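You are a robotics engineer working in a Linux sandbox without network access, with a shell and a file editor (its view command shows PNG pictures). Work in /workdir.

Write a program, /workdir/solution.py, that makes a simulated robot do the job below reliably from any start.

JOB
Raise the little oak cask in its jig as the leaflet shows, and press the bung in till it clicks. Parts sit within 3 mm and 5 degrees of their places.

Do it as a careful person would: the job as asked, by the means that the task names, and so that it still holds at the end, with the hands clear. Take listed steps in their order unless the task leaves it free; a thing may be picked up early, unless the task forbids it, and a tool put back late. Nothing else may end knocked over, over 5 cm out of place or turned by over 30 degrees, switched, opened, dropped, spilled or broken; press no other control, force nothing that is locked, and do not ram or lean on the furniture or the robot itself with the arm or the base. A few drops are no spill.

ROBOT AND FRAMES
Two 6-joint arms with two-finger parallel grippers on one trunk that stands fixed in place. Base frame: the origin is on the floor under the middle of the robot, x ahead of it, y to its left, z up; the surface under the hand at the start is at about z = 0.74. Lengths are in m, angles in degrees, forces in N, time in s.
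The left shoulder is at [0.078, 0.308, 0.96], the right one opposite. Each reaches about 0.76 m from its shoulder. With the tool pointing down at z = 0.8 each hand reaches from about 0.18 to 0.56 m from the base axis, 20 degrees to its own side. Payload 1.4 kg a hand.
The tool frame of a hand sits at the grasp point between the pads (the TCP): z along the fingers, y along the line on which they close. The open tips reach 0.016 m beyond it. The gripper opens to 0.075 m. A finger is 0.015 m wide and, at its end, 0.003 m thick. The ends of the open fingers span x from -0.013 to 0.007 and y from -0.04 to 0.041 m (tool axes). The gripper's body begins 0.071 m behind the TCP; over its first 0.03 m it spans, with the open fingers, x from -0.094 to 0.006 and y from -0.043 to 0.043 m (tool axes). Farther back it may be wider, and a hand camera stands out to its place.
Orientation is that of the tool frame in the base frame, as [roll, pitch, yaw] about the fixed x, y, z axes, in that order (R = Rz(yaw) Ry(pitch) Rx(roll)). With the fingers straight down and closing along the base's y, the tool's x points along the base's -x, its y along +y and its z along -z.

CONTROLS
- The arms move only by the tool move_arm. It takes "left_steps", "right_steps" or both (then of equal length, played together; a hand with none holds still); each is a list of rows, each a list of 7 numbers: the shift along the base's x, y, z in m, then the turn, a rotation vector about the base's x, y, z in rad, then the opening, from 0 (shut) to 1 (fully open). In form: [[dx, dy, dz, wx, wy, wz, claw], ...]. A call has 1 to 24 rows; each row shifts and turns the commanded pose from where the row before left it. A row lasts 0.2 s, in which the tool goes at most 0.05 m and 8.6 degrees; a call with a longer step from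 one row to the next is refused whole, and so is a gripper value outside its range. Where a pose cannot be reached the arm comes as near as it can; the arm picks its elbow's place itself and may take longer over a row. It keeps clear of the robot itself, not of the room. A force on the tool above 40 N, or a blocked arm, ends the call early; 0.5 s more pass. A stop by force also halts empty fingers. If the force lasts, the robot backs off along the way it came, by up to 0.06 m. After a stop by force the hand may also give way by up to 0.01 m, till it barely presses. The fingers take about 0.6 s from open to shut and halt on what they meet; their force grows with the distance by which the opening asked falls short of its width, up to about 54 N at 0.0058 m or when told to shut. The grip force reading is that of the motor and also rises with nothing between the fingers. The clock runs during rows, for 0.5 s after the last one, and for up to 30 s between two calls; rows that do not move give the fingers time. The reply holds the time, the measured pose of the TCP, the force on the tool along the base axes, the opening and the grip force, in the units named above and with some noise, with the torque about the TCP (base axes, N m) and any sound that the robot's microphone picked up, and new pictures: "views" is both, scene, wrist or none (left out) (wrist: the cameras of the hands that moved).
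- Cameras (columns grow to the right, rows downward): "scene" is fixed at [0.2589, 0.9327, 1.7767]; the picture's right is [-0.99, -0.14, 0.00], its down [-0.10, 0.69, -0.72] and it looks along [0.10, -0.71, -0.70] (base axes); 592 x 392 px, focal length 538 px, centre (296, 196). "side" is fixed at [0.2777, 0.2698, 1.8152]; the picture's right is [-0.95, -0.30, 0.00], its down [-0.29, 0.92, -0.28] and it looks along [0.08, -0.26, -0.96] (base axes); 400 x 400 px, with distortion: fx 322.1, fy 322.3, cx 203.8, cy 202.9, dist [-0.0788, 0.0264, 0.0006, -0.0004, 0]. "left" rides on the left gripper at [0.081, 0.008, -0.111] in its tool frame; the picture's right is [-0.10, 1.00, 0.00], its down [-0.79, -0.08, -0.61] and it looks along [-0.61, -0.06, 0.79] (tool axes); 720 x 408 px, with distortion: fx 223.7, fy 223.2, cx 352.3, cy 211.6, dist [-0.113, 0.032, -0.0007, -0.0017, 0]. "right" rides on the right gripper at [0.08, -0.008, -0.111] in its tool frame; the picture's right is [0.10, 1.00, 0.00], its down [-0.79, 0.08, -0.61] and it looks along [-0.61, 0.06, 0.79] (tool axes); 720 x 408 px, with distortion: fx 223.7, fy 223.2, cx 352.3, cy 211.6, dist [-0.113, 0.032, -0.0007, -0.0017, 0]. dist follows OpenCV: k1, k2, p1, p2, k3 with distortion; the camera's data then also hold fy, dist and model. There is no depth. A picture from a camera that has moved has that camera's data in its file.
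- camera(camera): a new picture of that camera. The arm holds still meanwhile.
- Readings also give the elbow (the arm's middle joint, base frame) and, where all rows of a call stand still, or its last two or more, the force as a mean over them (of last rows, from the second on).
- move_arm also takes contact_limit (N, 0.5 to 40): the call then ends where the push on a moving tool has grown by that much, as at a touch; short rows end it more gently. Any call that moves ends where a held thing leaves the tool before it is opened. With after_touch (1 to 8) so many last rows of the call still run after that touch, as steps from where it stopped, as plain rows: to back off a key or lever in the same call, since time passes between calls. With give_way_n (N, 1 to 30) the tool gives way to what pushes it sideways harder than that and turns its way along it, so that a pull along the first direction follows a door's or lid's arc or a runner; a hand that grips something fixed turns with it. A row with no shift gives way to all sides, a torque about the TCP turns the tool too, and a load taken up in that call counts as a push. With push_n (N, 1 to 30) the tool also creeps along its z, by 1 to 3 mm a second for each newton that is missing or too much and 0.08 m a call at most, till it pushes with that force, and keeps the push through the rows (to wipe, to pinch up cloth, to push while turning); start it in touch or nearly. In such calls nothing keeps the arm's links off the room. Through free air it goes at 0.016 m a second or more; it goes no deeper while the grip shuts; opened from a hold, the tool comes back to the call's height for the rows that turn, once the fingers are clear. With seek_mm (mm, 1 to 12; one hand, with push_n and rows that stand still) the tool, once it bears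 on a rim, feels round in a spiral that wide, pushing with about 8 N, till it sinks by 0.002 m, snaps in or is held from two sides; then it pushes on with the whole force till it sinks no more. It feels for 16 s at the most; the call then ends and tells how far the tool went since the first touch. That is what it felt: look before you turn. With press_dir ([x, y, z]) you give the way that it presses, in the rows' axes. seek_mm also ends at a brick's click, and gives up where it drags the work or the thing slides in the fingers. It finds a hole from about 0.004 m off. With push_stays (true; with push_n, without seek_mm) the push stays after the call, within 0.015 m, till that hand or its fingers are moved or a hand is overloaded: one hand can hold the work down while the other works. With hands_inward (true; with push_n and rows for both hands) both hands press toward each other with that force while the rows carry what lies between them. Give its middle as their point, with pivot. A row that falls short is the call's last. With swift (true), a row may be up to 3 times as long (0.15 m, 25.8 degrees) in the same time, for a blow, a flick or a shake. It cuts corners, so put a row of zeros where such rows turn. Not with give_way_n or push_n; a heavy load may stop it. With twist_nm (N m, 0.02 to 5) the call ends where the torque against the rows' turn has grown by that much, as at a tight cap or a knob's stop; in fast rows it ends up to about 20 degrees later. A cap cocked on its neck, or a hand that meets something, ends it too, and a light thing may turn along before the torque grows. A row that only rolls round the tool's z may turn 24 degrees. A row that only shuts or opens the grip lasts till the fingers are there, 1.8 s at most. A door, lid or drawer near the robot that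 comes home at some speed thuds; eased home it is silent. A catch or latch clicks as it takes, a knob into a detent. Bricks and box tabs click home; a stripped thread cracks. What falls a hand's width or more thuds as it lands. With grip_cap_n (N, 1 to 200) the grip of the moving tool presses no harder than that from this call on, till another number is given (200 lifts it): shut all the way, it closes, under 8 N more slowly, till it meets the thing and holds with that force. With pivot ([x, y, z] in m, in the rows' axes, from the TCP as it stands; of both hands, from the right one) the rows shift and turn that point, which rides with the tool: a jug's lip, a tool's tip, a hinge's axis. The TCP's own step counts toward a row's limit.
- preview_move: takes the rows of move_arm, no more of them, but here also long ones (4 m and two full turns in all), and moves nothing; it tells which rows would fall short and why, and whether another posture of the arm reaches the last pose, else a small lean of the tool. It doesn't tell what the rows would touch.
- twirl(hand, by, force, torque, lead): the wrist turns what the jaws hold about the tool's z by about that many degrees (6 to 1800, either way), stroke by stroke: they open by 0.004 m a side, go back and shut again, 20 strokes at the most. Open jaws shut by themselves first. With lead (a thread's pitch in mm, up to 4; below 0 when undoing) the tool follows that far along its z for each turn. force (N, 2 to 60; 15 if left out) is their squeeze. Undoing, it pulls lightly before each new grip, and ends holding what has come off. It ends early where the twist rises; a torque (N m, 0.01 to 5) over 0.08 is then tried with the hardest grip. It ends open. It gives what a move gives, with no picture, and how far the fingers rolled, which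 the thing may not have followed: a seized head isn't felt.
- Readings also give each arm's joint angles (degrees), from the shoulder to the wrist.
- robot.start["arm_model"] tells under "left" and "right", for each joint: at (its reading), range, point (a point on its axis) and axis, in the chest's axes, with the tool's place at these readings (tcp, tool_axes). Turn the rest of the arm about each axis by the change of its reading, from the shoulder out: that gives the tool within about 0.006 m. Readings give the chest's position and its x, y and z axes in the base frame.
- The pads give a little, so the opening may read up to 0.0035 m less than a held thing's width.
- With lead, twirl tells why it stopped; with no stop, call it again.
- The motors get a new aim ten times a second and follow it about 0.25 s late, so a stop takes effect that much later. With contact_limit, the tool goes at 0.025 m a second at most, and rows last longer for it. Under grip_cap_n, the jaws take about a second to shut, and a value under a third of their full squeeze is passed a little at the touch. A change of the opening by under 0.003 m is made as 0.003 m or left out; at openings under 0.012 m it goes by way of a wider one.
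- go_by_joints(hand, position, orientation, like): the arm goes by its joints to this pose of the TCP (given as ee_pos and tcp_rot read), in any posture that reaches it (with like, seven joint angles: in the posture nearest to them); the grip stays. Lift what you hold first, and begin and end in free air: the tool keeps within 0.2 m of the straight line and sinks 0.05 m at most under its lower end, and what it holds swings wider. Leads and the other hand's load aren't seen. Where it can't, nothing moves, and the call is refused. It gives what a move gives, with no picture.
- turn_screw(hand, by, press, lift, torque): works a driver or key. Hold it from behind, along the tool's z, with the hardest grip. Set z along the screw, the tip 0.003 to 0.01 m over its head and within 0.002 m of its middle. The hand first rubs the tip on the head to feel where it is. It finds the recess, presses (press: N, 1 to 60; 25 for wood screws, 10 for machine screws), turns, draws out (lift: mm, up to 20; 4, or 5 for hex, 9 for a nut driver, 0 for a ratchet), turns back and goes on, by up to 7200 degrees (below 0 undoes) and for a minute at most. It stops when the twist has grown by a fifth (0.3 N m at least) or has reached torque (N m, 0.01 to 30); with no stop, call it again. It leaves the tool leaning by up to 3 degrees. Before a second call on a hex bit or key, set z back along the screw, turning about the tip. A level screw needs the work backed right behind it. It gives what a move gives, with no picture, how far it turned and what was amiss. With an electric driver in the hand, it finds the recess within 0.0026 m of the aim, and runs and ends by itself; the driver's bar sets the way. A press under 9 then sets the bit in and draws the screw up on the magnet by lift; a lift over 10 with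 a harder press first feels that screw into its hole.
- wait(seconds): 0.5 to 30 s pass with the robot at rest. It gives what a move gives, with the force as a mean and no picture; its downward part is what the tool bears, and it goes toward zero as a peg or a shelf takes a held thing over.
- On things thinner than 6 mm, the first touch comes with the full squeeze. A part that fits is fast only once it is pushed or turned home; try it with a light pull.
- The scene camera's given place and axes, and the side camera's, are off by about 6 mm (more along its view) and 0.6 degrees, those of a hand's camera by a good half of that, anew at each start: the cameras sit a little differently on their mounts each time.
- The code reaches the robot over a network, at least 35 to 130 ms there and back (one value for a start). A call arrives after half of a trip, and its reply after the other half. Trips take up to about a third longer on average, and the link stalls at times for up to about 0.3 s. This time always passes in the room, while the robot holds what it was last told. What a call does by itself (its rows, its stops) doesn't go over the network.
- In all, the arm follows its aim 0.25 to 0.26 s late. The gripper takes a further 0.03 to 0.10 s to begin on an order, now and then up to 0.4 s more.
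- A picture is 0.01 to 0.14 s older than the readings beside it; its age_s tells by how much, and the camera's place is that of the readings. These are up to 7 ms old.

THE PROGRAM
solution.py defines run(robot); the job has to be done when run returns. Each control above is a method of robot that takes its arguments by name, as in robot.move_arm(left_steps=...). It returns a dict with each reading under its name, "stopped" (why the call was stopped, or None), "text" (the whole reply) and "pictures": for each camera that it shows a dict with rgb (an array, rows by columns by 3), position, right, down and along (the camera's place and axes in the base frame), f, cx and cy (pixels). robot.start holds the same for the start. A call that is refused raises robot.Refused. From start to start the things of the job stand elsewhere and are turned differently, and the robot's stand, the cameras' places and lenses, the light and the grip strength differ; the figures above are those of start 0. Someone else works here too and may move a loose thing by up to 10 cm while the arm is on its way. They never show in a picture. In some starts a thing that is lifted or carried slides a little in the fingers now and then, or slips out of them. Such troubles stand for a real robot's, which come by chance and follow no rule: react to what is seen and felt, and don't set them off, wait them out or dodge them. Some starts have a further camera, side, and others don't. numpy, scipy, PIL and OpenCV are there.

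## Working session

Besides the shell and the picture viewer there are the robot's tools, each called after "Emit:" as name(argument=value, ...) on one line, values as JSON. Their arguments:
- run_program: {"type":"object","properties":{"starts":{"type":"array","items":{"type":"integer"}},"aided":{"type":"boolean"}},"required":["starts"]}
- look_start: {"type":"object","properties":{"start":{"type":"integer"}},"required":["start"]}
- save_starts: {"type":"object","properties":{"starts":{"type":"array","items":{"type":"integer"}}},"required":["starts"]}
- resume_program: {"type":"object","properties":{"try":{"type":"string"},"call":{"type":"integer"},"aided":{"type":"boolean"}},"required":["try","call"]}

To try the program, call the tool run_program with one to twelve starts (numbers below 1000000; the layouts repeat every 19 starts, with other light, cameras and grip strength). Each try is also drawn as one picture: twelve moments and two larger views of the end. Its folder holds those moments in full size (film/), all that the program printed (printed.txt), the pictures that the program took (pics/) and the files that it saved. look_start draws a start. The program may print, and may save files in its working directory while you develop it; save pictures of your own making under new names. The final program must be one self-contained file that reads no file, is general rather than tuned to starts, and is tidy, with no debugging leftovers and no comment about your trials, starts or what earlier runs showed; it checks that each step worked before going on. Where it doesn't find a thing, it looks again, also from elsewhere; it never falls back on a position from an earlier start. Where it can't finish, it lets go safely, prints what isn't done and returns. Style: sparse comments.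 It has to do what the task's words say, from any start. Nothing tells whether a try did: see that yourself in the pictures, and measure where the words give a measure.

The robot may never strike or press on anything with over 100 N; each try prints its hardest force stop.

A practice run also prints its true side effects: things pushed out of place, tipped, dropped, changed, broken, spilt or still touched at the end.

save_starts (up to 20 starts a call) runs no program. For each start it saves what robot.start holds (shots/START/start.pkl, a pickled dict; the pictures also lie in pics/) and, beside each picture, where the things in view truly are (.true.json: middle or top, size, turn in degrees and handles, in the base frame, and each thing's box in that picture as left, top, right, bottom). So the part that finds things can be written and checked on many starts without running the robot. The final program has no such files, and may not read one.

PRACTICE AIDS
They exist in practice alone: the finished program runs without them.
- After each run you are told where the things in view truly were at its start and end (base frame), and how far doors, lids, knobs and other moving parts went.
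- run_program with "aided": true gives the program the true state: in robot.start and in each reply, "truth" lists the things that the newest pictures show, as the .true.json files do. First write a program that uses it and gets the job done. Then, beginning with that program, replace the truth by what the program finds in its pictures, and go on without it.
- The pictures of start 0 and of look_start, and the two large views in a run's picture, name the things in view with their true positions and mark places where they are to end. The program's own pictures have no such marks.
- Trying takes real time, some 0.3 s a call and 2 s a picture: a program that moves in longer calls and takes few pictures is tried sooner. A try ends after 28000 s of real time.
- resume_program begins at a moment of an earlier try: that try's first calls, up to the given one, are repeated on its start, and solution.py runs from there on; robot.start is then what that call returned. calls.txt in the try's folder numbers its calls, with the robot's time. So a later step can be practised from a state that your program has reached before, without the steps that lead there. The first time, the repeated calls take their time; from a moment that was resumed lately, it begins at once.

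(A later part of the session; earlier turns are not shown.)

Emit:
run_program(starts=[136,137,138,139,140,141,142,143,144,145,146,147])

```text
start 136: the program ran to its end; ended at 1405 s after 818 calls; force stops 0; side effects: none; picture: runs/049_start136/film.png
truly, at the start (base frame, m): small hoop middle [0.41, 0.145, 0.748], turned -92.0 degrees; large hoop middle [0.382, -0.25, 0.747], turned -89.0 degrees; large hoop middle [0.421, 0.335, 0.747], turned -93.0 degrees; small hoop middle [0.382, -0.393, 0.748], turned -103.0 degrees; cask bottom middle [0.402, 0.03, 0.757], turned -89.0 degrees; oak stave middle [0.508, 0.092, 0.818], turned -90.0 degrees; oak stave middle [0.508, 0.148, 0.818], turned -90.0 degrees; oak stave middle [0.508, 0.204, 0.818], turned -90.0 degrees; oak stave middle [0.508, 0.26, 0.818], turned -90.0 degrees; oak stave middle [0.508, 0.316, 0.818], turned -90.0 degrees; oak stave middle [0.508, -0.192, 0.818], turned -90.0 degrees; oak stave middle [0.508, -0.248, 0.818], turned -90.0 degrees; oak stave middle [0.508, -0.304, 0.818], turned -90.0 degrees; oak stave middle [0.508, -0.36, 0.818], turned -90.0 degrees; cask head middle [0.401, -0.101, 0.754], turned -94.0 degrees; bung middle [0.591, -0.471, 0.754], turned -57.0 degrees
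truly, at the end (base frame, m): small hoop middle [0.541, -0.05, 0.764], turned -81.0 degrees; large hoop middle [0.541, -0.049, 0.853], turned -80.0 degrees; large hoop middle [0.541, -0.049, 0.799], turned -145.0 degrees; small hoop middle [0.541, -0.049, 0.888], turned -55.0 degrees; cask bottom middle [0.542, -0.05, 0.769], turned -88.0 degrees; oak stave middle [0.491, -0.047, 0.826], turned -91.0 degrees; oak stave middle [0.502, -0.082, 0.826], turned -49.0 degrees; oak stave middle [0.533, -0.1, 0.826], turned -9.0 degrees; oak stave middle [0.567, -0.006, 0.826], turned 149.0 degrees; oak stave middle [0.589, -0.032, 0.826], turned 109.0 degrees; oak stave middle [0.533, 0.001, 0.826], turned -171.0 degrees; oak stave middle [0.503, -0.015, 0.826], turned -131.0 degrees; oak stave middle [0.567, -0.093, 0.826], turned 30.0 degrees; oak stave middle [0.589, -0.066, 0.826], turned 70.0 degrees; cask head middle [0.542, -0.049, 0.903], turned -97.0 degrees; bung middle [0.542, -0.049, 0.917], turned -17.0 degrees
The cask is raised, and the bung is home.

start 137: the program ran to its end; ended at 1405 s after 808 calls; force stops 0; side effects: none; picture: runs/049_start137/film.png
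truly, at the start (base frame, m): small hoop middle [0.392, 0.148, 0.748], turned -85.0 degrees; large hoop middle [0.413, -0.262, 0.747], turned -89.0 degrees; large hoop middle [0.402, 0.294, 0.747], turned -80.0 degrees; small hoop middle [0.423, -0.421, 0.748], turned -93.0 degrees; cask bottom middle [0.399, 0.022, 0.757], turned -91.0 degrees; oak stave middle [0.508, 0.092, 0.818], turned -90.0 degrees; oak stave middle [0.508, 0.148, 0.818], turned -90.0 degrees; oak stave middle [0.508, 0.204, 0.818], turned -90.0 degrees; oak stave middle [0.508, 0.26, 0.818], turned -90.0 degrees; oak stave middle [0.508, 0.316, 0.818], turned -90.0 degrees; oak stave middle [0.508, -0.192, 0.818], turned -90.0 degrees; oak stave middle [0.508, -0.248, 0.818], turned -90.0 degrees; oak stave middle [0.508, -0.304, 0.818], turned -90.0 degrees; oak stave middle [0.508, -0.36, 0.818], turned -90.0 degrees; cask head middle [0.376, -0.107, 0.754], turned -85.0 degrees; bung middle [0.631, -0.431, 0.754], turned -104.0 degrees
truly, at the end (base frame, m): small hoop middle [0.541, -0.049, 0.764], turned -70.0 degrees; large hoop middle [0.541, -0.049, 0.853], turned -71.0 degrees; large hoop middle [0.541, -0.049, 0.799], turned -136.0 degrees; small hoop middle [0.541, -0.049, 0.888], turned -42.0 degrees; cask bottom middle [0.541, -0.05, 0.769], turned -87.0 degrees; oak stave middle [0.566, -0.005, 0.826], turned 151.0 degrees; oak stave middle [0.49, -0.048, 0.826], turned -90.0 degrees; oak stave middle [0.534, -0.1, 0.826], turned -9.0 degrees; oak stave middle [0.503, -0.083, 0.826], turned -49.0 degrees; oak stave middle [0.589, -0.031, 0.826], turned 111.0 degrees; oak stave middle [0.502, -0.016, 0.826], turned -130.0 degrees; oak stave middle [0.532, 0.001, 0.826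], turned -170.0 degrees; oak stave middle [0.567, -0.093, 0.826], turned 31.0 degrees; oak stave middle [0.59, -0.065, 0.826], turned 71.0 degrees; cask head middle [0.543, -0.049, 0.903], turned -89.0 degrees; bung middle [0.543, -0.049, 0.917], turned -64.0 degrees
Setback with the bottom: it has been moved.
The cask is raised, and the bung is home.

start 138: the program ran to its end; ended at 1429 s after 872 calls; force stops 0; side effects: none; picture: runs/049_start138/film.png
truly, at the start (base frame, m): small hoop middle [0.415, 0.14, 0.748], turned -97.0 degrees; large hoop middle [0.408, -0.242, 0.747], turned -90.0 degrees; large hoop middle [0.381, 0.295, 0.747], turned -98.0 degrees; small hoop middle [0.376, -0.389, 0.748], turned -92.0 degrees; cask bottom middle [0.393, 0.021, 0.757], turned -87.0 degrees; oak stave middle [0.508, 0.092, 0.818], turned -90.0 degrees; oak stave middle [0.508, 0.148, 0.818], turned -90.0 degrees; oak stave middle [0.508, 0.204, 0.818], turned -90.0 degrees; oak stave middle [0.508, 0.26, 0.818], turned -90.0 degrees; oak stave middle [0.508, 0.316, 0.818], turned -90.0 degrees; oak stave middle [0.508, -0.192, 0.818], turned -90.0 degrees; oak stave middle [0.508, -0.248, 0.818], turned -90.0 degrees; oak stave middle [0.508, -0.304, 0.818], turned -90.0 degrees; oak stave middle [0.508, -0.36, 0.818], turned -90.0 degrees; cask head middle [0.369, -0.108, 0.754], turned -90.0 degrees; bung middle [0.481, -0.413, 0.754], turned -107.0 degrees
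truly, at the end (base frame, m): small hoop middle [0.541, -0.05, 0.764], turned -147.0 degrees; large hoop middle [0.541, -0.05, 0.853], turned -70.0 degrees; large hoop middle [0.542, -0.05, 0.799], turned -162.0 degrees; small hoop middle [0.541, -0.05, 0.888], turned -41.0 degrees; cask bottom middle [0.542, -0.05, 0.769], turned -90.0 degrees; oak stave middle [0.566, -0.005, 0.826], turned 151.0 degrees; oak stave middle [0.491, -0.049, 0.826], turned -90.0 degrees; oak stave middle [0.534, -0.1, 0.826], turned -9.0 degrees; oak stave middle [0.502, -0.082, 0.826], turned -50.0 degrees; oak stave middle [0.589, -0.031, 0.826], turned 111.0 degrees; oak stave middle [0.532, 0.0, 0.826], turned -169.0 degrees; oak stave middle [0.502, -0.017, 0.826], turned -130.0 degrees; oak stave middle [0.569, -0.093, 0.826], turned 32.0 degrees; oak stave middle [0.59, -0.066, 0.826], turned 72.0 degrees; cask head middle [0.543, -0.049, 0.903], turned -90.0 degrees; bung middle [0.543, -0.049, 0.917], turned -96.0 degrees
Setback with the stave at 20 degrees: the stave does not go into the groove.
The cask is raised, and the bung is home.

start 139: the program ran to its end; ended at 1379 s after 809 calls; force stops 0; side effects: none; picture: runs/049_start139/film.png
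truly, at the start (base frame, m): small hoop middle [0.418, 0.153, 0.748], turned -95.0 degrees; large hoop middle [0.416, -0.256, 0.747], turned -92.0 degrees; large hoop middle [0.418, 0.288, 0.747], turned -90.0 degrees; small hoop middle [0.396, -0.433, 0.748], turned -111.0 degrees; cask bottom middle [0.399, 0.025, 0.757], turned -95.0 degrees; oak stave middle [0.508, 0.092, 0.818], turned -90.0 degrees; oak stave middle [0.508, 0.148, 0.818], turned -90.0 degrees; oak stave middle [0.508, 0.204, 0.818], turned -90.0 degrees; oak stave middle [0.508, 0.26, 0.818], turned -90.0 degrees; oak stave middle [0.508, 0.316, 0.818], turned -90.0 degrees; oak stave middle [0.508, -0.192, 0.818], turned -90.0 degrees; oak stave middle [0.508, -0.248, 0.818], turned -90.0 degrees; oak stave middle [0.508, -0.304, 0.818], turned -90.0 degrees; oak stave middle [0.508, -0.36, 0.818], turned -90.0 degrees; cask head middle [0.38, -0.107, 0.754], turned -85.0 degrees; bung middle [0.507, -0.443, 0.754], turned -112.0 degrees
truly, at the end (base frame, m): small hoop middle [0.541, -0.05, 0.764], turned -95.0 degrees; large hoop middle [0.542, -0.05, 0.853], turned -79.0 degrees; large hoop middle [0.542, -0.05, 0.799], turned -152.0 degrees; small hoop middle [0.542, -0.05, 0.888], turned -60.0 degrees; cask bottom middle [0.542, -0.05, 0.769], turned -91.0 degrees; oak stave middle [0.567, -0.007, 0.826], turned 151.0 degrees; oak stave middle [0.491, -0.049, 0.826], turned -91.0 degrees; oak stave middle [0.534, -0.101, 0.826], turned -9.0 degrees; oak stave middle [0.503, -0.083, 0.826], turned -50.0 degrees; oak stave middle [0.59, -0.033, 0.826], turned 110.0 degrees; oak stave middle [0.534, 0.0, 0.826], turned -170.0 degrees; oak stave middle [0.503, -0.017, 0.826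], turned -130.0 degrees; oak stave middle [0.568, -0.094, 0.826], turned 31.0 degrees; oak stave middle [0.59, -0.067, 0.826], turned 71.0 degrees; cask head middle [0.543, -0.05, 0.903], turned -89.0 degrees; bung middle [0.543, -0.051, 0.917], turned -67.0 degrees
Setback with the bottom: it does not sit as it should.
The cask is raised, and the bung is home.

start 140: the program ran to its end; ended at 1341 s after 805 calls; force stops 0; side effects: none; picture: runs/049_start140/film.png
truly, at the start (base frame, m): small hoop middle [0.416, 0.178, 0.748], turned -89.0 degrees; large hoop middle [0.373, -0.261, 0.747], turned -90.0 degrees; large hoop middle [0.395, 0.323, 0.747], turned -90.0 degrees; small hoop middle [0.385, -0.417, 0.748], turned -70.0 degrees; cask bottom middle [0.437, 0.06, 0.757], turned -94.0 degrees; oak stave middle [0.508, 0.092, 0.818], turned -90.0 degrees; oak stave middle [0.508, 0.148, 0.818], turned -90.0 degrees; oak stave middle [0.508, 0.204, 0.818], turned -90.0 degrees; oak stave middle [0.508, 0.26, 0.818], turned -90.0 degrees; oak stave middle [0.508, 0.316, 0.818], turned -90.0 degrees; oak stave middle [0.508, -0.192, 0.818], turned -90.0 degrees; oak stave middle [0.508, -0.248, 0.818], turned -90.0 degrees; oak stave middle [0.508, -0.304, 0.818], turned -90.0 degrees; oak stave middle [0.508, -0.36, 0.818], turned -90.0 degrees; cask head middle [0.424, -0.12, 0.754], turned -90.0 degrees; bung middle [0.523, -0.454, 0.754], turned -72.0 degrees
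truly, at the end (base frame, m): small hoop middle [0.541, -0.049, 0.764], turned -90.0 degrees; large hoop middle [0.541, -0.049, 0.853], turned -80.0 degrees; large hoop middle [0.541, -0.049, 0.799], turned -151.0 degrees; small hoop middle [0.541, -0.049, 0.888], turned -23.0 degrees; cask bottom middle [0.542, -0.05, 0.769], turned -91.0 degrees; oak stave middle [0.567, -0.005, 0.826], turned 150.0 degrees; oak stave middle [0.491, -0.047, 0.826], turned -91.0 degrees; oak stave middle [0.534, -0.1, 0.826], turned -8.0 degrees; oak stave middle [0.503, -0.082, 0.826], turned -50.0 degrees; oak stave middle [0.589, -0.031, 0.826], turned 110.0 degrees; oak stave middle [0.533, 0.001, 0.826], turned -171.0 degrees; oak stave middle [0.503, -0.015, 0.826], turned -131.0 degrees; oak stave middle [0.568, -0.093, 0.826], turned 31.0 degrees; oak stave middle [0.59, -0.066, 0.826], turned 71.0 degrees; cask head middle [0.543, -0.049, 0.903], turned -95.0 degrees; bung middle [0.543, -0.049, 0.917], turned -25.0 degrees
The cask is raised, and the bung is home.

start 141: the program ran to its end; ended at 1428 s after 856 calls; force stops 0; side effects: none; picture: runs/049_start141/film.png
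truly, at the start (base frame, m): small hoop middle [0.398, 0.167, 0.748], turned -97.0 degrees; large hoop middle [0.394, -0.239, 0.747], turned -94.0 degrees; large hoop middle [0.395, 0.339, 0.747], turned -96.0 degrees; small hoop middle [0.404, -0.379, 0.748], turned -89.0 degrees; cask bottom middle [0.436, 0.021, 0.757], turned -85.0 degrees; oak stave middle [0.508, 0.092, 0.818], turned -90.0 degrees; oak stave middle [0.508, 0.148, 0.818], turned -90.0 degrees; oak stave middle [0.508, 0.204, 0.818], turned -90.0 degrees; oak stave middle [0.508, 0.26, 0.818], turned -90.0 degrees; oak stave middle [0.508, 0.316, 0.818], turned -90.0 degrees; oak stave middle [0.508, -0.192, 0.818], turned -90.0 degrees; oak stave middle [0.508, -0.248, 0.818], turned -90.0 degrees; oak stave middle [0.508, -0.304, 0.818], turned -90.0 degrees; oak stave middle [0.508, -0.36, 0.818], turned -90.0 degrees; cask head middle [0.396, -0.101, 0.754], turned -82.0 degrees; bung middle [0.521, -0.479, 0.754], turned -76.0 degrees
truly, at the end (base frame, m): small hoop middle [0.541, -0.049, 0.764], turned -97.0 degrees; large hoop middle [0.541, -0.049, 0.853], turned -105.0 degrees; large hoop middle [0.541, -0.049, 0.799], turned -168.0 degrees; small hoop middle [0.541, -0.049, 0.888], turned -53.0 degrees; cask bottom middle [0.542, -0.05, 0.769], turned -92.0 degrees; oak stave middle [0.566, -0.005, 0.826], turned 150.0 degrees; oak stave middle [0.491, -0.049, 0.826], turned -90.0 degrees; oak stave middle [0.533, -0.1, 0.826], turned -9.0 degrees; oak stave middle [0.503, -0.082, 0.826], turned -49.0 degrees; oak stave middle [0.589, -0.031, 0.826], turned 111.0 degrees; oak stave middle [0.532, 0.001, 0.826], turned -170.0 degrees; oak stave middle [0.502, -0.016, 0.826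], turned -130.0 degrees; oak stave middle [0.568, -0.093, 0.826], turned 31.0 degrees; oak stave middle [0.59, -0.065, 0.826], turned 71.0 degrees; cask head middle [0.541, -0.049, 0.903], turned -83.0 degrees; bung middle [0.541, -0.049, 0.917], turned -18.0 degrees
The cask is raised, and the bung is home.

start 142: the program ran to its end; ended at 1810 s after 1076 calls; force stops 0; side effects: none; picture: runs/049_start142/film.png
truly, at the start (base frame, m): small hoop middle [0.423, 0.141, 0.748], turned -84.0 degrees; large hoop middle [0.41, -0.257, 0.747], turned -89.0 degrees; large hoop middle [0.403, 0.316, 0.747], turned -108.0 degrees; small hoop middle [0.378, -0.44, 0.748], turned -85.0 degrees; cask bottom middle [0.373, 0.02, 0.757], turned -89.0 degrees; oak stave middle [0.508, 0.092, 0.818], turned -90.0 degrees; oak stave middle [0.508, 0.148, 0.818], turned -90.0 degrees; oak stave middle [0.508, 0.204, 0.818], turned -90.0 degrees; oak stave middle [0.508, 0.26, 0.818], turned -90.0 degrees; oak stave middle [0.508, 0.316, 0.818], turned -90.0 degrees; oak stave middle [0.508, -0.192, 0.818], turned -90.0 degrees; oak stave middle [0.508, -0.248, 0.818], turned -90.0 degrees; oak stave middle [0.508, -0.304, 0.818], turned -90.0 degrees; oak stave middle [0.508, -0.36, 0.818], turned -90.0 degrees; cask head middle [0.424, -0.121, 0.754], turned -90.0 degrees; bung middle [0.49, -0.464, 0.754], turned -100.0 degrees
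truly, at the end (base frame, m): small hoop middle [0.541, -0.05, 0.764], turned -130.0 degrees; large hoop middle [0.542, -0.05, 0.853], turned -70.0 degrees; large hoop middle [0.542, -0.05, 0.799], turned -159.0 degrees; small hoop middle [0.542, -0.05, 0.888], turned -38.0 degrees; cask bottom middle [0.542, -0.05, 0.769], turned -95.0 degrees; oak stave middle [0.566, -0.005, 0.826], turned 151.0 degrees; oak stave middle [0.491, -0.05, 0.826], turned -90.0 degrees; oak stave middle [0.536, -0.101, 0.826], turned -7.0 degrees; oak stave middle [0.503, -0.083, 0.826], turned -50.0 degrees; oak stave middle [0.589, -0.031, 0.826], turned 112.0 degrees; oak stave middle [0.532, 0.0, 0.826], turned -169.0 degrees; oak stave middle [0.502, -0.017, 0.826], turned -130.0 degrees; oak stave middle [0.569, -0.093, 0.826], turned 33.0 degrees; oak stave middle [0.59, -0.066, 0.826], turned 72.0 degrees; cask head middle [0.543, -0.049, 0.903], turned -83.0 degrees; bung middle [0.542, -0.049, 0.917], turned -48.0 degrees
Setback with the stave at 20 degrees: something is in the way.
Setback with the stave at 20 degrees: something is in the way.
Setback with the stave at 20 degrees: something is in the way.
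Setback with the stave at 260 degrees: the stave does not go into the groove.
Setback with the stave at 220 degrees: the stave does not go into the groove.
Setback with the check of the ring: a pose was out of reach.
The cask is raised, and the bung is home.

start 143: the program ran to its end; ended at 1547 s after 884 calls; force stops 0; side effects: none; picture: runs/049_start143/film.png
truly, at the start (base frame, m): small hoop middle [0.386, 0.148, 0.748], turned -88.0 degrees; large hoop middle [0.378, -0.252, 0.747], turned -90.0 degrees; large hoop middle [0.406, 0.324, 0.747], turned -78.0 degrees; small hoop middle [0.402, -0.388, 0.748], turned -89.0 degrees; cask bottom middle [0.418, 0.031, 0.757], turned -90.0 degrees; oak stave middle [0.508, 0.092, 0.818], turned -90.0 degrees; oak stave middle [0.508, 0.148, 0.818], turned -90.0 degrees; oak stave middle [0.508, 0.204, 0.818], turned -90.0 degrees; oak stave middle [0.508, 0.26, 0.818], turned -90.0 degrees; oak stave middle [0.508, 0.316, 0.818], turned -90.0 degrees; oak stave middle [0.508, -0.192, 0.818], turned -90.0 degrees; oak stave middle [0.508, -0.248, 0.818], turned -90.0 degrees; oak stave middle [0.508, -0.304, 0.818], turned -90.0 degrees; oak stave middle [0.508, -0.36, 0.818], turned -90.0 degrees; cask head middle [0.377, -0.104, 0.754], turned -84.0 degrees; bung middle [0.521, -0.416, 0.754], turned -96.0 degrees
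truly, at the end (base frame, m): small hoop middle [0.542, -0.05, 0.764], turned -78.0 degrees; large hoop middle [0.542, -0.05, 0.853], turned -80.0 degrees; large hoop middle [0.542, -0.05, 0.799], turned -138.0 degrees; small hoop middle [0.542, -0.05, 0.888], turned -46.0 degrees; cask bottom middle [0.542, -0.05, 0.769], turned -89.0 degrees; oak stave middle [0.491, -0.048, 0.826], turned -91.0 degrees; oak stave middle [0.503, -0.083, 0.826], turned -48.0 degrees; oak stave middle [0.533, -0.1, 0.826], turned -9.0 degrees; oak stave middle [0.568, -0.006, 0.826], turned 149.0 degrees; oak stave middle [0.589, -0.033, 0.826], turned 109.0 degrees; oak stave middle [0.534, 0.001, 0.826], turned -171.0 degrees; oak stave middle [0.504, -0.016, 0.826], turned -132.0 degrees; oak stave middle [0.568, -0.094, 0.826], turned 30.0 degrees; oak stave middle [0.59, -0.067, 0.826], turned 70.0 degrees; cask head middle [0.542, -0.05, 0.903], turned -93.0 degrees; bung middle [0.542, -0.05, 0.917], turned 24.0 degrees
Setback with the bung: it has been moved.
The cask is raised, and the bung is home.

start 144: the program ran to its end; ended at 1537 s after 865 calls; force stops 0; side effects: none; picture: runs/049_start144/film.png
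truly, at the start (base frame, m): small hoop middle [0.369, 0.142, 0.748], turned -88.0 degrees; large hoop middle [0.41, -0.251, 0.747], turned -97.0 degrees; large hoop middle [0.397, 0.298, 0.747], turned -88.0 degrees; small hoop middle [0.409, -0.425, 0.748], turned -109.0 degrees; cask bottom middle [0.429, 0.014, 0.757], turned -99.0 degrees; oak stave middle [0.508, 0.092, 0.818], turned -90.0 degrees; oak stave middle [0.508, 0.148, 0.818], turned -90.0 degrees; oak stave middle [0.508, 0.204, 0.818], turned -90.0 degrees; oak stave middle [0.508, 0.26, 0.818], turned -90.0 degrees; oak stave middle [0.508, 0.316, 0.818], turned -90.0 degrees; oak stave middle [0.508, -0.192, 0.818], turned -90.0 degrees; oak stave middle [0.508, -0.248, 0.818], turned -90.0 degrees; oak stave middle [0.508, -0.304, 0.818], turned -90.0 degrees; oak stave middle [0.508, -0.36, 0.818], turned -90.0 degrees; cask head middle [0.391, -0.11, 0.754], turned -93.0 degrees; bung middle [0.563, -0.369, 0.754], turned -70.0 degrees
truly, at the end (base frame, m): small hoop middle [0.541, -0.05, 0.764], turned -79.0 degrees; large hoop middle [0.541, -0.05, 0.853], turned -97.0 degrees; large hoop middle [0.542, -0.05, 0.799], turned -149.0 degrees; small hoop middle [0.541, -0.05, 0.888], turned -67.0 degrees; cask bottom middle [0.542, -0.05, 0.769], turned -90.0 degrees; oak stave middle [0.491, -0.052, 0.826], turned -89.0 degrees; oak stave middle [0.503, -0.084, 0.826], turned -49.0 degrees; oak stave middle [0.534, -0.1, 0.826], turned -9.0 degrees; oak stave middle [0.567, -0.006, 0.826], turned 151.0 degrees; oak stave middle [0.589, -0.032, 0.826], turned 111.0 degrees; oak stave middle [0.533, 0.0, 0.826], turned -169.0 degrees; oak stave middle [0.503, -0.018, 0.826], turned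 -130.0 degrees; oak stave middle [0.568, -0.093, 0.826], turned 31.0 degrees; oak stave middle [0.59, -0.066, 0.826], turned 71.0 degrees; cask head middle [0.541, -0.05, 0.903], turned -88.0 degrees; bung middle [0.54, -0.051, 0.917], turned -28.0 degrees
The cask is raised, and the bung is home.

start 145: the program ran to its end; ended at 1547 s after 903 calls; force stops 0; side effects: none; picture: runs/049_start145/film.png
truly, at the start (base frame, m): small hoop middle [0.426, 0.154, 0.748], turned -91.0 degrees; large hoop middle [0.395, -0.259, 0.747], turned -88.0 degrees; large hoop middle [0.385, 0.292, 0.747], turned -100.0 degrees; small hoop middle [0.383, -0.414, 0.748], turned -79.0 degrees; cask bottom middle [0.409, 0.015, 0.757], turned -67.0 degrees; oak stave middle [0.508, 0.092, 0.818], turned -90.0 degrees; oak stave middle [0.508, 0.148, 0.818], turned -90.0 degrees; oak stave middle [0.508, 0.204, 0.818], turned -90.0 degrees; oak stave middle [0.508, 0.26, 0.818], turned -90.0 degrees; oak stave middle [0.508, 0.316, 0.818], turned -90.0 degrees; oak stave middle [0.508, -0.192, 0.818], turned -90.0 degrees; oak stave middle [0.508, -0.248, 0.818], turned -90.0 degrees; oak stave middle [0.508, -0.304, 0.818], turned -90.0 degrees; oak stave middle [0.508, -0.36, 0.818], turned -90.0 degrees; cask head middle [0.383, -0.122, 0.754], turned -90.0 degrees; bung middle [0.595, -0.442, 0.754], turned -89.0 degrees
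truly, at the end (base frame, m): small hoop middle [0.542, -0.05, 0.764], turned -132.0 degrees; large hoop middle [0.543, -0.051, 0.853], turned -65.0 degrees; large hoop middle [0.543, -0.05, 0.799], turned -150.0 degrees; small hoop middle [0.543, -0.051, 0.888], turned -29.0 degrees; cask bottom middle [0.542, -0.05, 0.769], turned -91.0 degrees; oak stave middle [0.492, -0.05, 0.826], turned -91.0 degrees; oak stave middle [0.535, -0.1, 0.826], turned -9.0 degrees; oak stave middle [0.504, -0.084, 0.826], turned -49.0 degrees; oak stave middle [0.568, -0.006, 0.826], turned 150.0 degrees; oak stave middle [0.59, -0.033, 0.826], turned 111.0 degrees; oak stave middle [0.534, -0.001, 0.826], turned -170.0 degrees; oak stave middle [0.504, -0.017, 0.826], turned -130.0 degrees; oak stave middle [0.569, -0.094, 0.826], turned 32.0 degrees; oak stave middle [0.591, -0.067, 0.826], turned 71.0 degrees; cask head middle [0.542, -0.051, 0.903], turned -89.0 degrees; bung middle [0.542, -0.051, 0.917], turned 10.0 degrees
Setback with the bung: the fingers have missed it.
Setback with the bung: the bung has not clicked.
Setback with the bung: it does not sit as it should.
Setback with the bung: the bung has not clicked.
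Setback with the bung: it does not sit as it should.
The cask is raised, and the bung is home.

start 146: the program ran to its end; ended at 1333 s after 779 calls; force stops 0; side effects: none; picture: runs/049_start146/film.png
truly, at the start (base frame, m): small hoop middle [0.393, 0.171, 0.748], turned -95.0 degrees; large hoop middle [0.406, -0.252, 0.747], turned -97.0 degrees; large hoop middle [0.388, 0.315, 0.747], turned -79.0 degrees; small hoop middle [0.411, -0.451, 0.748], turned -111.0 degrees; cask bottom middle [0.424, 0.036, 0.757], turned -115.0 degrees; oak stave middle [0.508, 0.092, 0.818], turned -90.0 degrees; oak stave middle [0.508, 0.148, 0.818], turned -90.0 degrees; oak stave middle [0.508, 0.204, 0.818], turned -90.0 degrees; oak stave middle [0.508, 0.26, 0.818], turned -90.0 degrees; oak stave middle [0.508, 0.316, 0.818], turned -90.0 degrees; oak stave middle [0.508, -0.192, 0.818], turned -90.0 degrees; oak stave middle [0.508, -0.248, 0.818], turned -90.0 degrees; oak stave middle [0.508, -0.304, 0.818], turned -90.0 degrees; oak stave middle [0.508, -0.36, 0.818], turned -90.0 degrees; cask head middle [0.378, -0.108, 0.754], turned -84.0 degrees; bung middle [0.541, -0.464, 0.754], turned -92.0 degrees
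truly, at the end (base frame, m): small hoop middle [0.541, -0.05, 0.764], turned -137.0 degrees; large hoop middle [0.541, -0.05, 0.853], turned -80.0 degrees; large hoop middle [0.542, -0.05, 0.799], turned -136.0 degrees; small hoop middle [0.542, -0.05, 0.888], turned -68.0 degrees; cask bottom middle [0.541, -0.05, 0.769], turned -88.0 degrees; oak stave middle [0.49, -0.048, 0.826], turned -92.0 degrees; oak stave middle [0.534, -0.1, 0.826], turned -9.0 degrees; oak stave middle [0.503, -0.083, 0.826], turned -50.0 degrees; oak stave middle [0.568, -0.006, 0.826], turned 150.0 degrees; oak stave middle [0.59, -0.033, 0.826], turned 110.0 degrees; oak stave middle [0.534, 0.0, 0.826], turned -171.0 degrees; oak stave middle [0.503, -0.016, 0.826], turned -132.0 degrees; oak stave middle [0.568, -0.094, 0.826], turned 31.0 degrees; oak stave middle [0.59, -0.067, 0.826], turned 70.0 degrees; cask head middle [0.543, -0.05, 0.903], turned -82.0 degrees; bung middle [0.543, -0.05, 0.917], turned -45.0 degrees
The cask is raised, and the bung is home.

start 147: the program ran to its end; ended at 1416 s after 813 calls; force stops 0; side effects: none; picture: runs/049_start147/film.png
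truly, at the start (base frame, m): small hoop middle [0.39, 0.143, 0.748], turned -78.0 degrees; large hoop middle [0.395, -0.261, 0.747], turned -94.0 degrees; large hoop middle [0.387, 0.342, 0.747], turned -92.0 degrees; small hoop middle [0.417, -0.431, 0.748], turned -101.0 degrees; cask bottom middle [0.383, 0.019, 0.757], turned -89.0 degrees; oak stave middle [0.508, 0.092, 0.818], turned -90.0 degrees; oak stave middle [0.508, 0.148, 0.818], turned -90.0 degrees; oak stave middle [0.508, 0.204, 0.818], turned -90.0 degrees; oak stave middle [0.508, 0.26, 0.818], turned -90.0 degrees; oak stave middle [0.508, 0.316, 0.818], turned -90.0 degrees; oak stave middle [0.508, -0.192, 0.818], turned -90.0 degrees; oak stave middle [0.508, -0.248, 0.818], turned -90.0 degrees; oak stave middle [0.508, -0.304, 0.818], turned -90.0 degrees; oak stave middle [0.508, -0.36, 0.818], turned -90.0 degrees; cask head middle [0.386, -0.094, 0.754], turned -91.0 degrees; bung middle [0.516, -0.446, 0.754], turned -115.0 degrees
truly, at the end (base frame, m): small hoop middle [0.541, -0.05, 0.764], turned -67.0 degrees; large hoop middle [0.542, -0.05, 0.853], turned -78.0 degrees; large hoop middle [0.542, -0.05, 0.799], turned -162.0 degrees; small hoop middle [0.542, -0.05, 0.888], turned -51.0 degrees; cask bottom middle [0.541, -0.05, 0.769], turned -91.0 degrees; oak stave middle [0.504, -0.084, 0.826], turned -48.0 degrees; oak stave middle [0.534, -0.1, 0.826], turned -9.0 degrees; oak stave middle [0.491, -0.049, 0.826], turned -91.0 degrees; oak stave middle [0.567, -0.006, 0.826], turned 150.0 degrees; oak stave middle [0.59, -0.032, 0.826], turned 111.0 degrees; oak stave middle [0.533, 0.0, 0.826], turned -170.0 degrees; oak stave middle [0.503, -0.017, 0.826],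 turned -131.0 degrees; oak stave middle [0.568, -0.093, 0.826], turned 31.0 degrees; oak stave middle [0.59, -0.067, 0.826], turned 70.0 degrees; cask head middle [0.542, -0.05, 0.903], turned -91.0 degrees; bung middle [0.542, -0.05, 0.917], turned -69.0 degrees
The cask is raised, and the bung is home.
```

```bash
cd /workdir && cmp solution.py final_v4.py && echo same && wc -l solution.py && ls runs | tail -15 && ls runs/049_start142 runs/049_start145 && grep -n "open(\|pickle\|truth\|imwrite\|\.save(" solution.py; grep -c "#" solution.py
```

```text
same
2151 solution.py
048_start108
048_start109
048_start133
049_start136
049_start137
049_start138
049_start139
049_start140
049_start141
049_start142
049_start143
049_start144
049_start145
049_start146
049_start147
runs/049_start142:
calls.txt
film
film.png
pics
printed.txt
solution.py

runs/049_start145:
calls.txt
film
film.png
pics
printed.txt
solution.py
13
```

View /workdir/runs/049_start142/film.png

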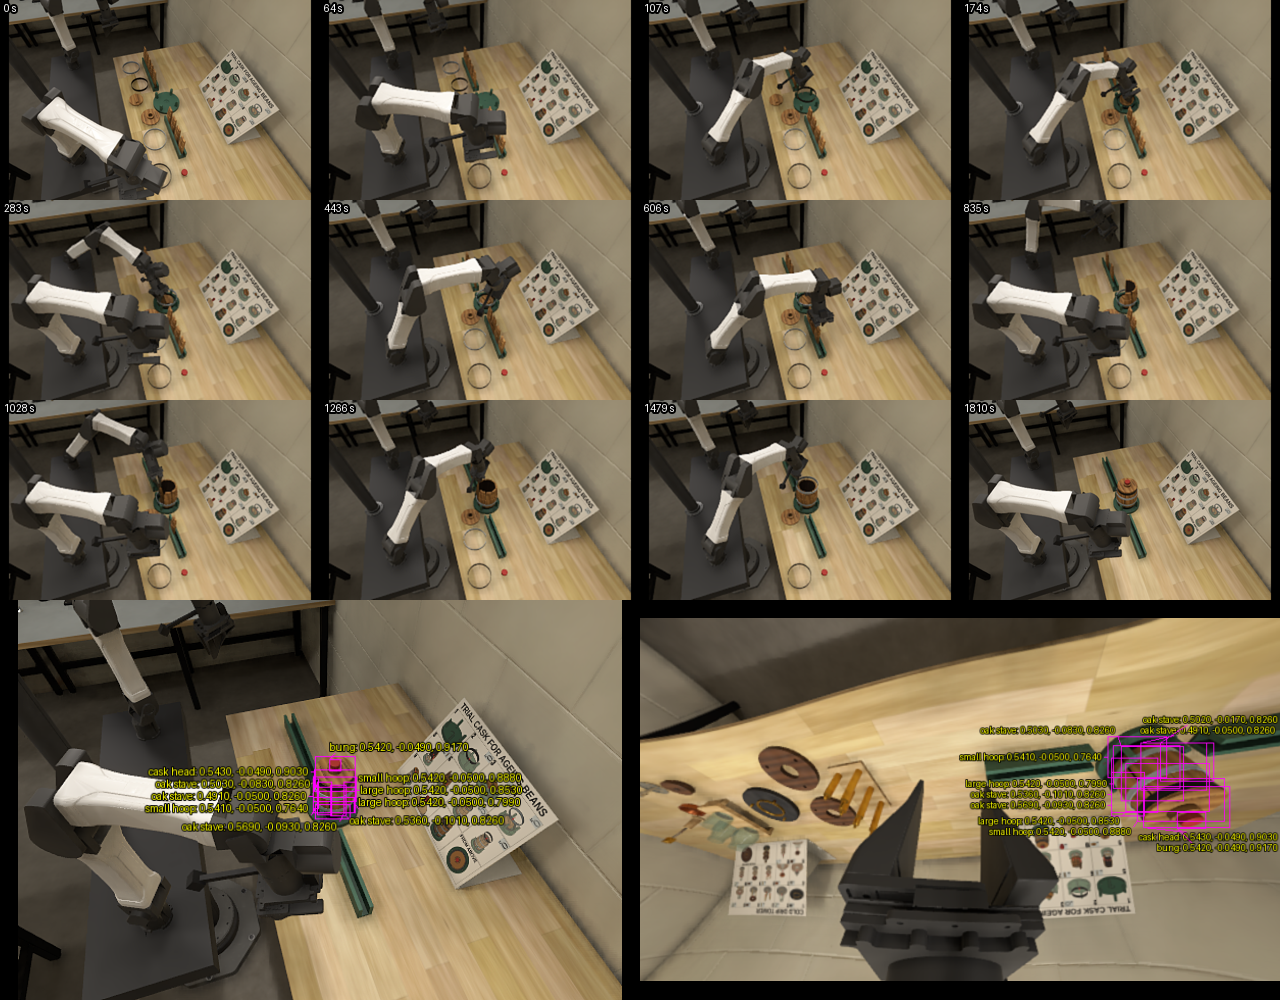

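View /workdir/runs/049_start145/film.png

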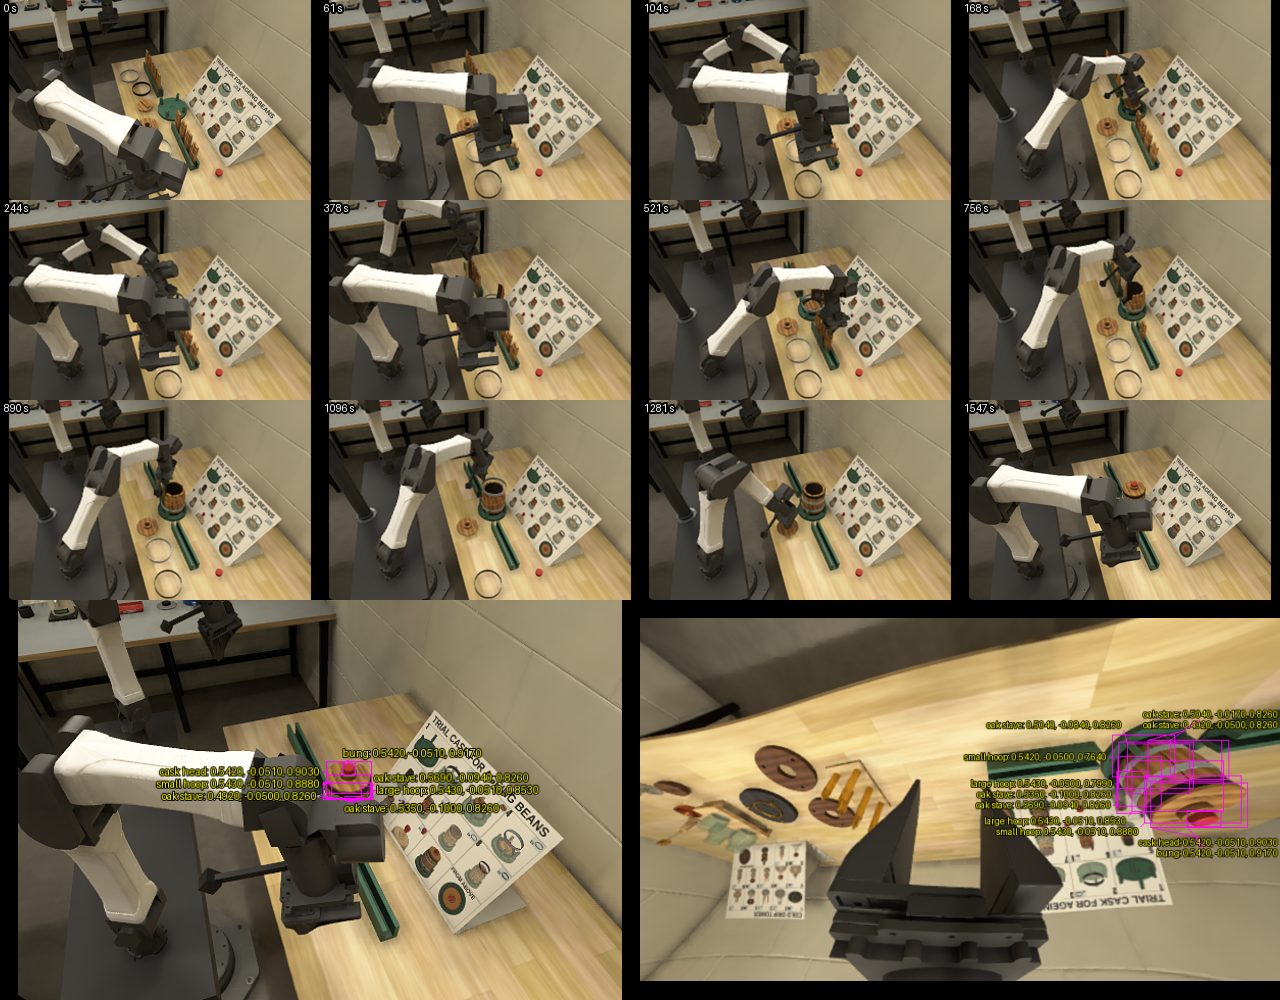

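```bash
cd /workdir && for d in runs/049_start*; do echo "== $d $(cmp -s $d/solution.py solution.py && echo same-program)"; cut -c1-170 $d/printed.txt | tail -25; done; grep -n "#" solution.py
```

```text
== runs/049_start136 same-program
The cask is raised, and the bung is home.
== runs/049_start137 same-program
Setback with the bottom: it has been moved.
The cask is raised, and the bung is home.
== runs/049_start138 same-program
Setback with the stave at 20 degrees: the stave does not go into the groove.
The cask is raised, and the bung is home.
== runs/049_start139 same-program
Setback with the bottom: it does not sit as it should.
The cask is raised, and the bung is home.
== runs/049_start140 same-program
The cask is raised, and the bung is home.
== runs/049_start141 same-program
The cask is raised, and the bung is home.
== runs/049_start142 same-program
Setback with the stave at 20 degrees: something is in the way.
Setback with the stave at 20 degrees: something is in the way.
Setback with the stave at 20 degrees: something is in the way.
Setback with the stave at 260 degrees: the stave does not go into the groove.
Setback with the stave at 220 degrees: the stave does not go into the groove.
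Setback with the check of the ring: a pose was out of reach.
The cask is raised, and the bung is home.
== runs/049_start143 same-program
Setback with the bung: it has been moved.
The cask is raised, and the bung is home.
== runs/049_start144 same-program
The cask is raised, and the bung is home.
== runs/049_start145 same-program
Setback with the bung: the fingers have missed it.
Setback with the bung: the bung has not clicked.
Setback with the bung: it does not sit as it should.
Setback with the bung: the bung has not clicked.
Setback with the bung: it does not sit as it should.
The cask is raised, and the bung is home.
== runs/049_start146 same-program
The cask is raised, and the bung is home.
== runs/049_start147 same-program
The cask is raised, and the bung is home.
150:# For each joint, in degrees and degrees per N m of load: its lag in motion, the kick that frees it, and its droop.
154:# Its free play, how far it goes for a degree of kick beyond that, and the scatter of such a step.
158:# How closely it comes to rest where it should.
228:                # The robot takes rows to 0.1 mm and 0.01 degrees.
297:# Log colour of each material against the table's, and how much darker its upright faces are.
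579:    # Rows: height, back edge, front edge, inner face, outer face.
606:# How a part may lie when it has fallen over: its kind, and its pose on the table with its top towards y.
793:                    # In the ring, its neighbours' edges may pass for its sides, but not for its top.
1438:            # It is cocked: bring its top back over its foot.
1490:# How a part may hang or lean on the staves: its middle's distance from their axis and its height, and its tilt.
1494:# Height of each part's seat above the jig's floor, in mm.
1496:# Radius and height of the rim on which a part may be pressed, and how far above its seat it may hang.
1736:            # It may have tipped off one of its narrow ledges.
```

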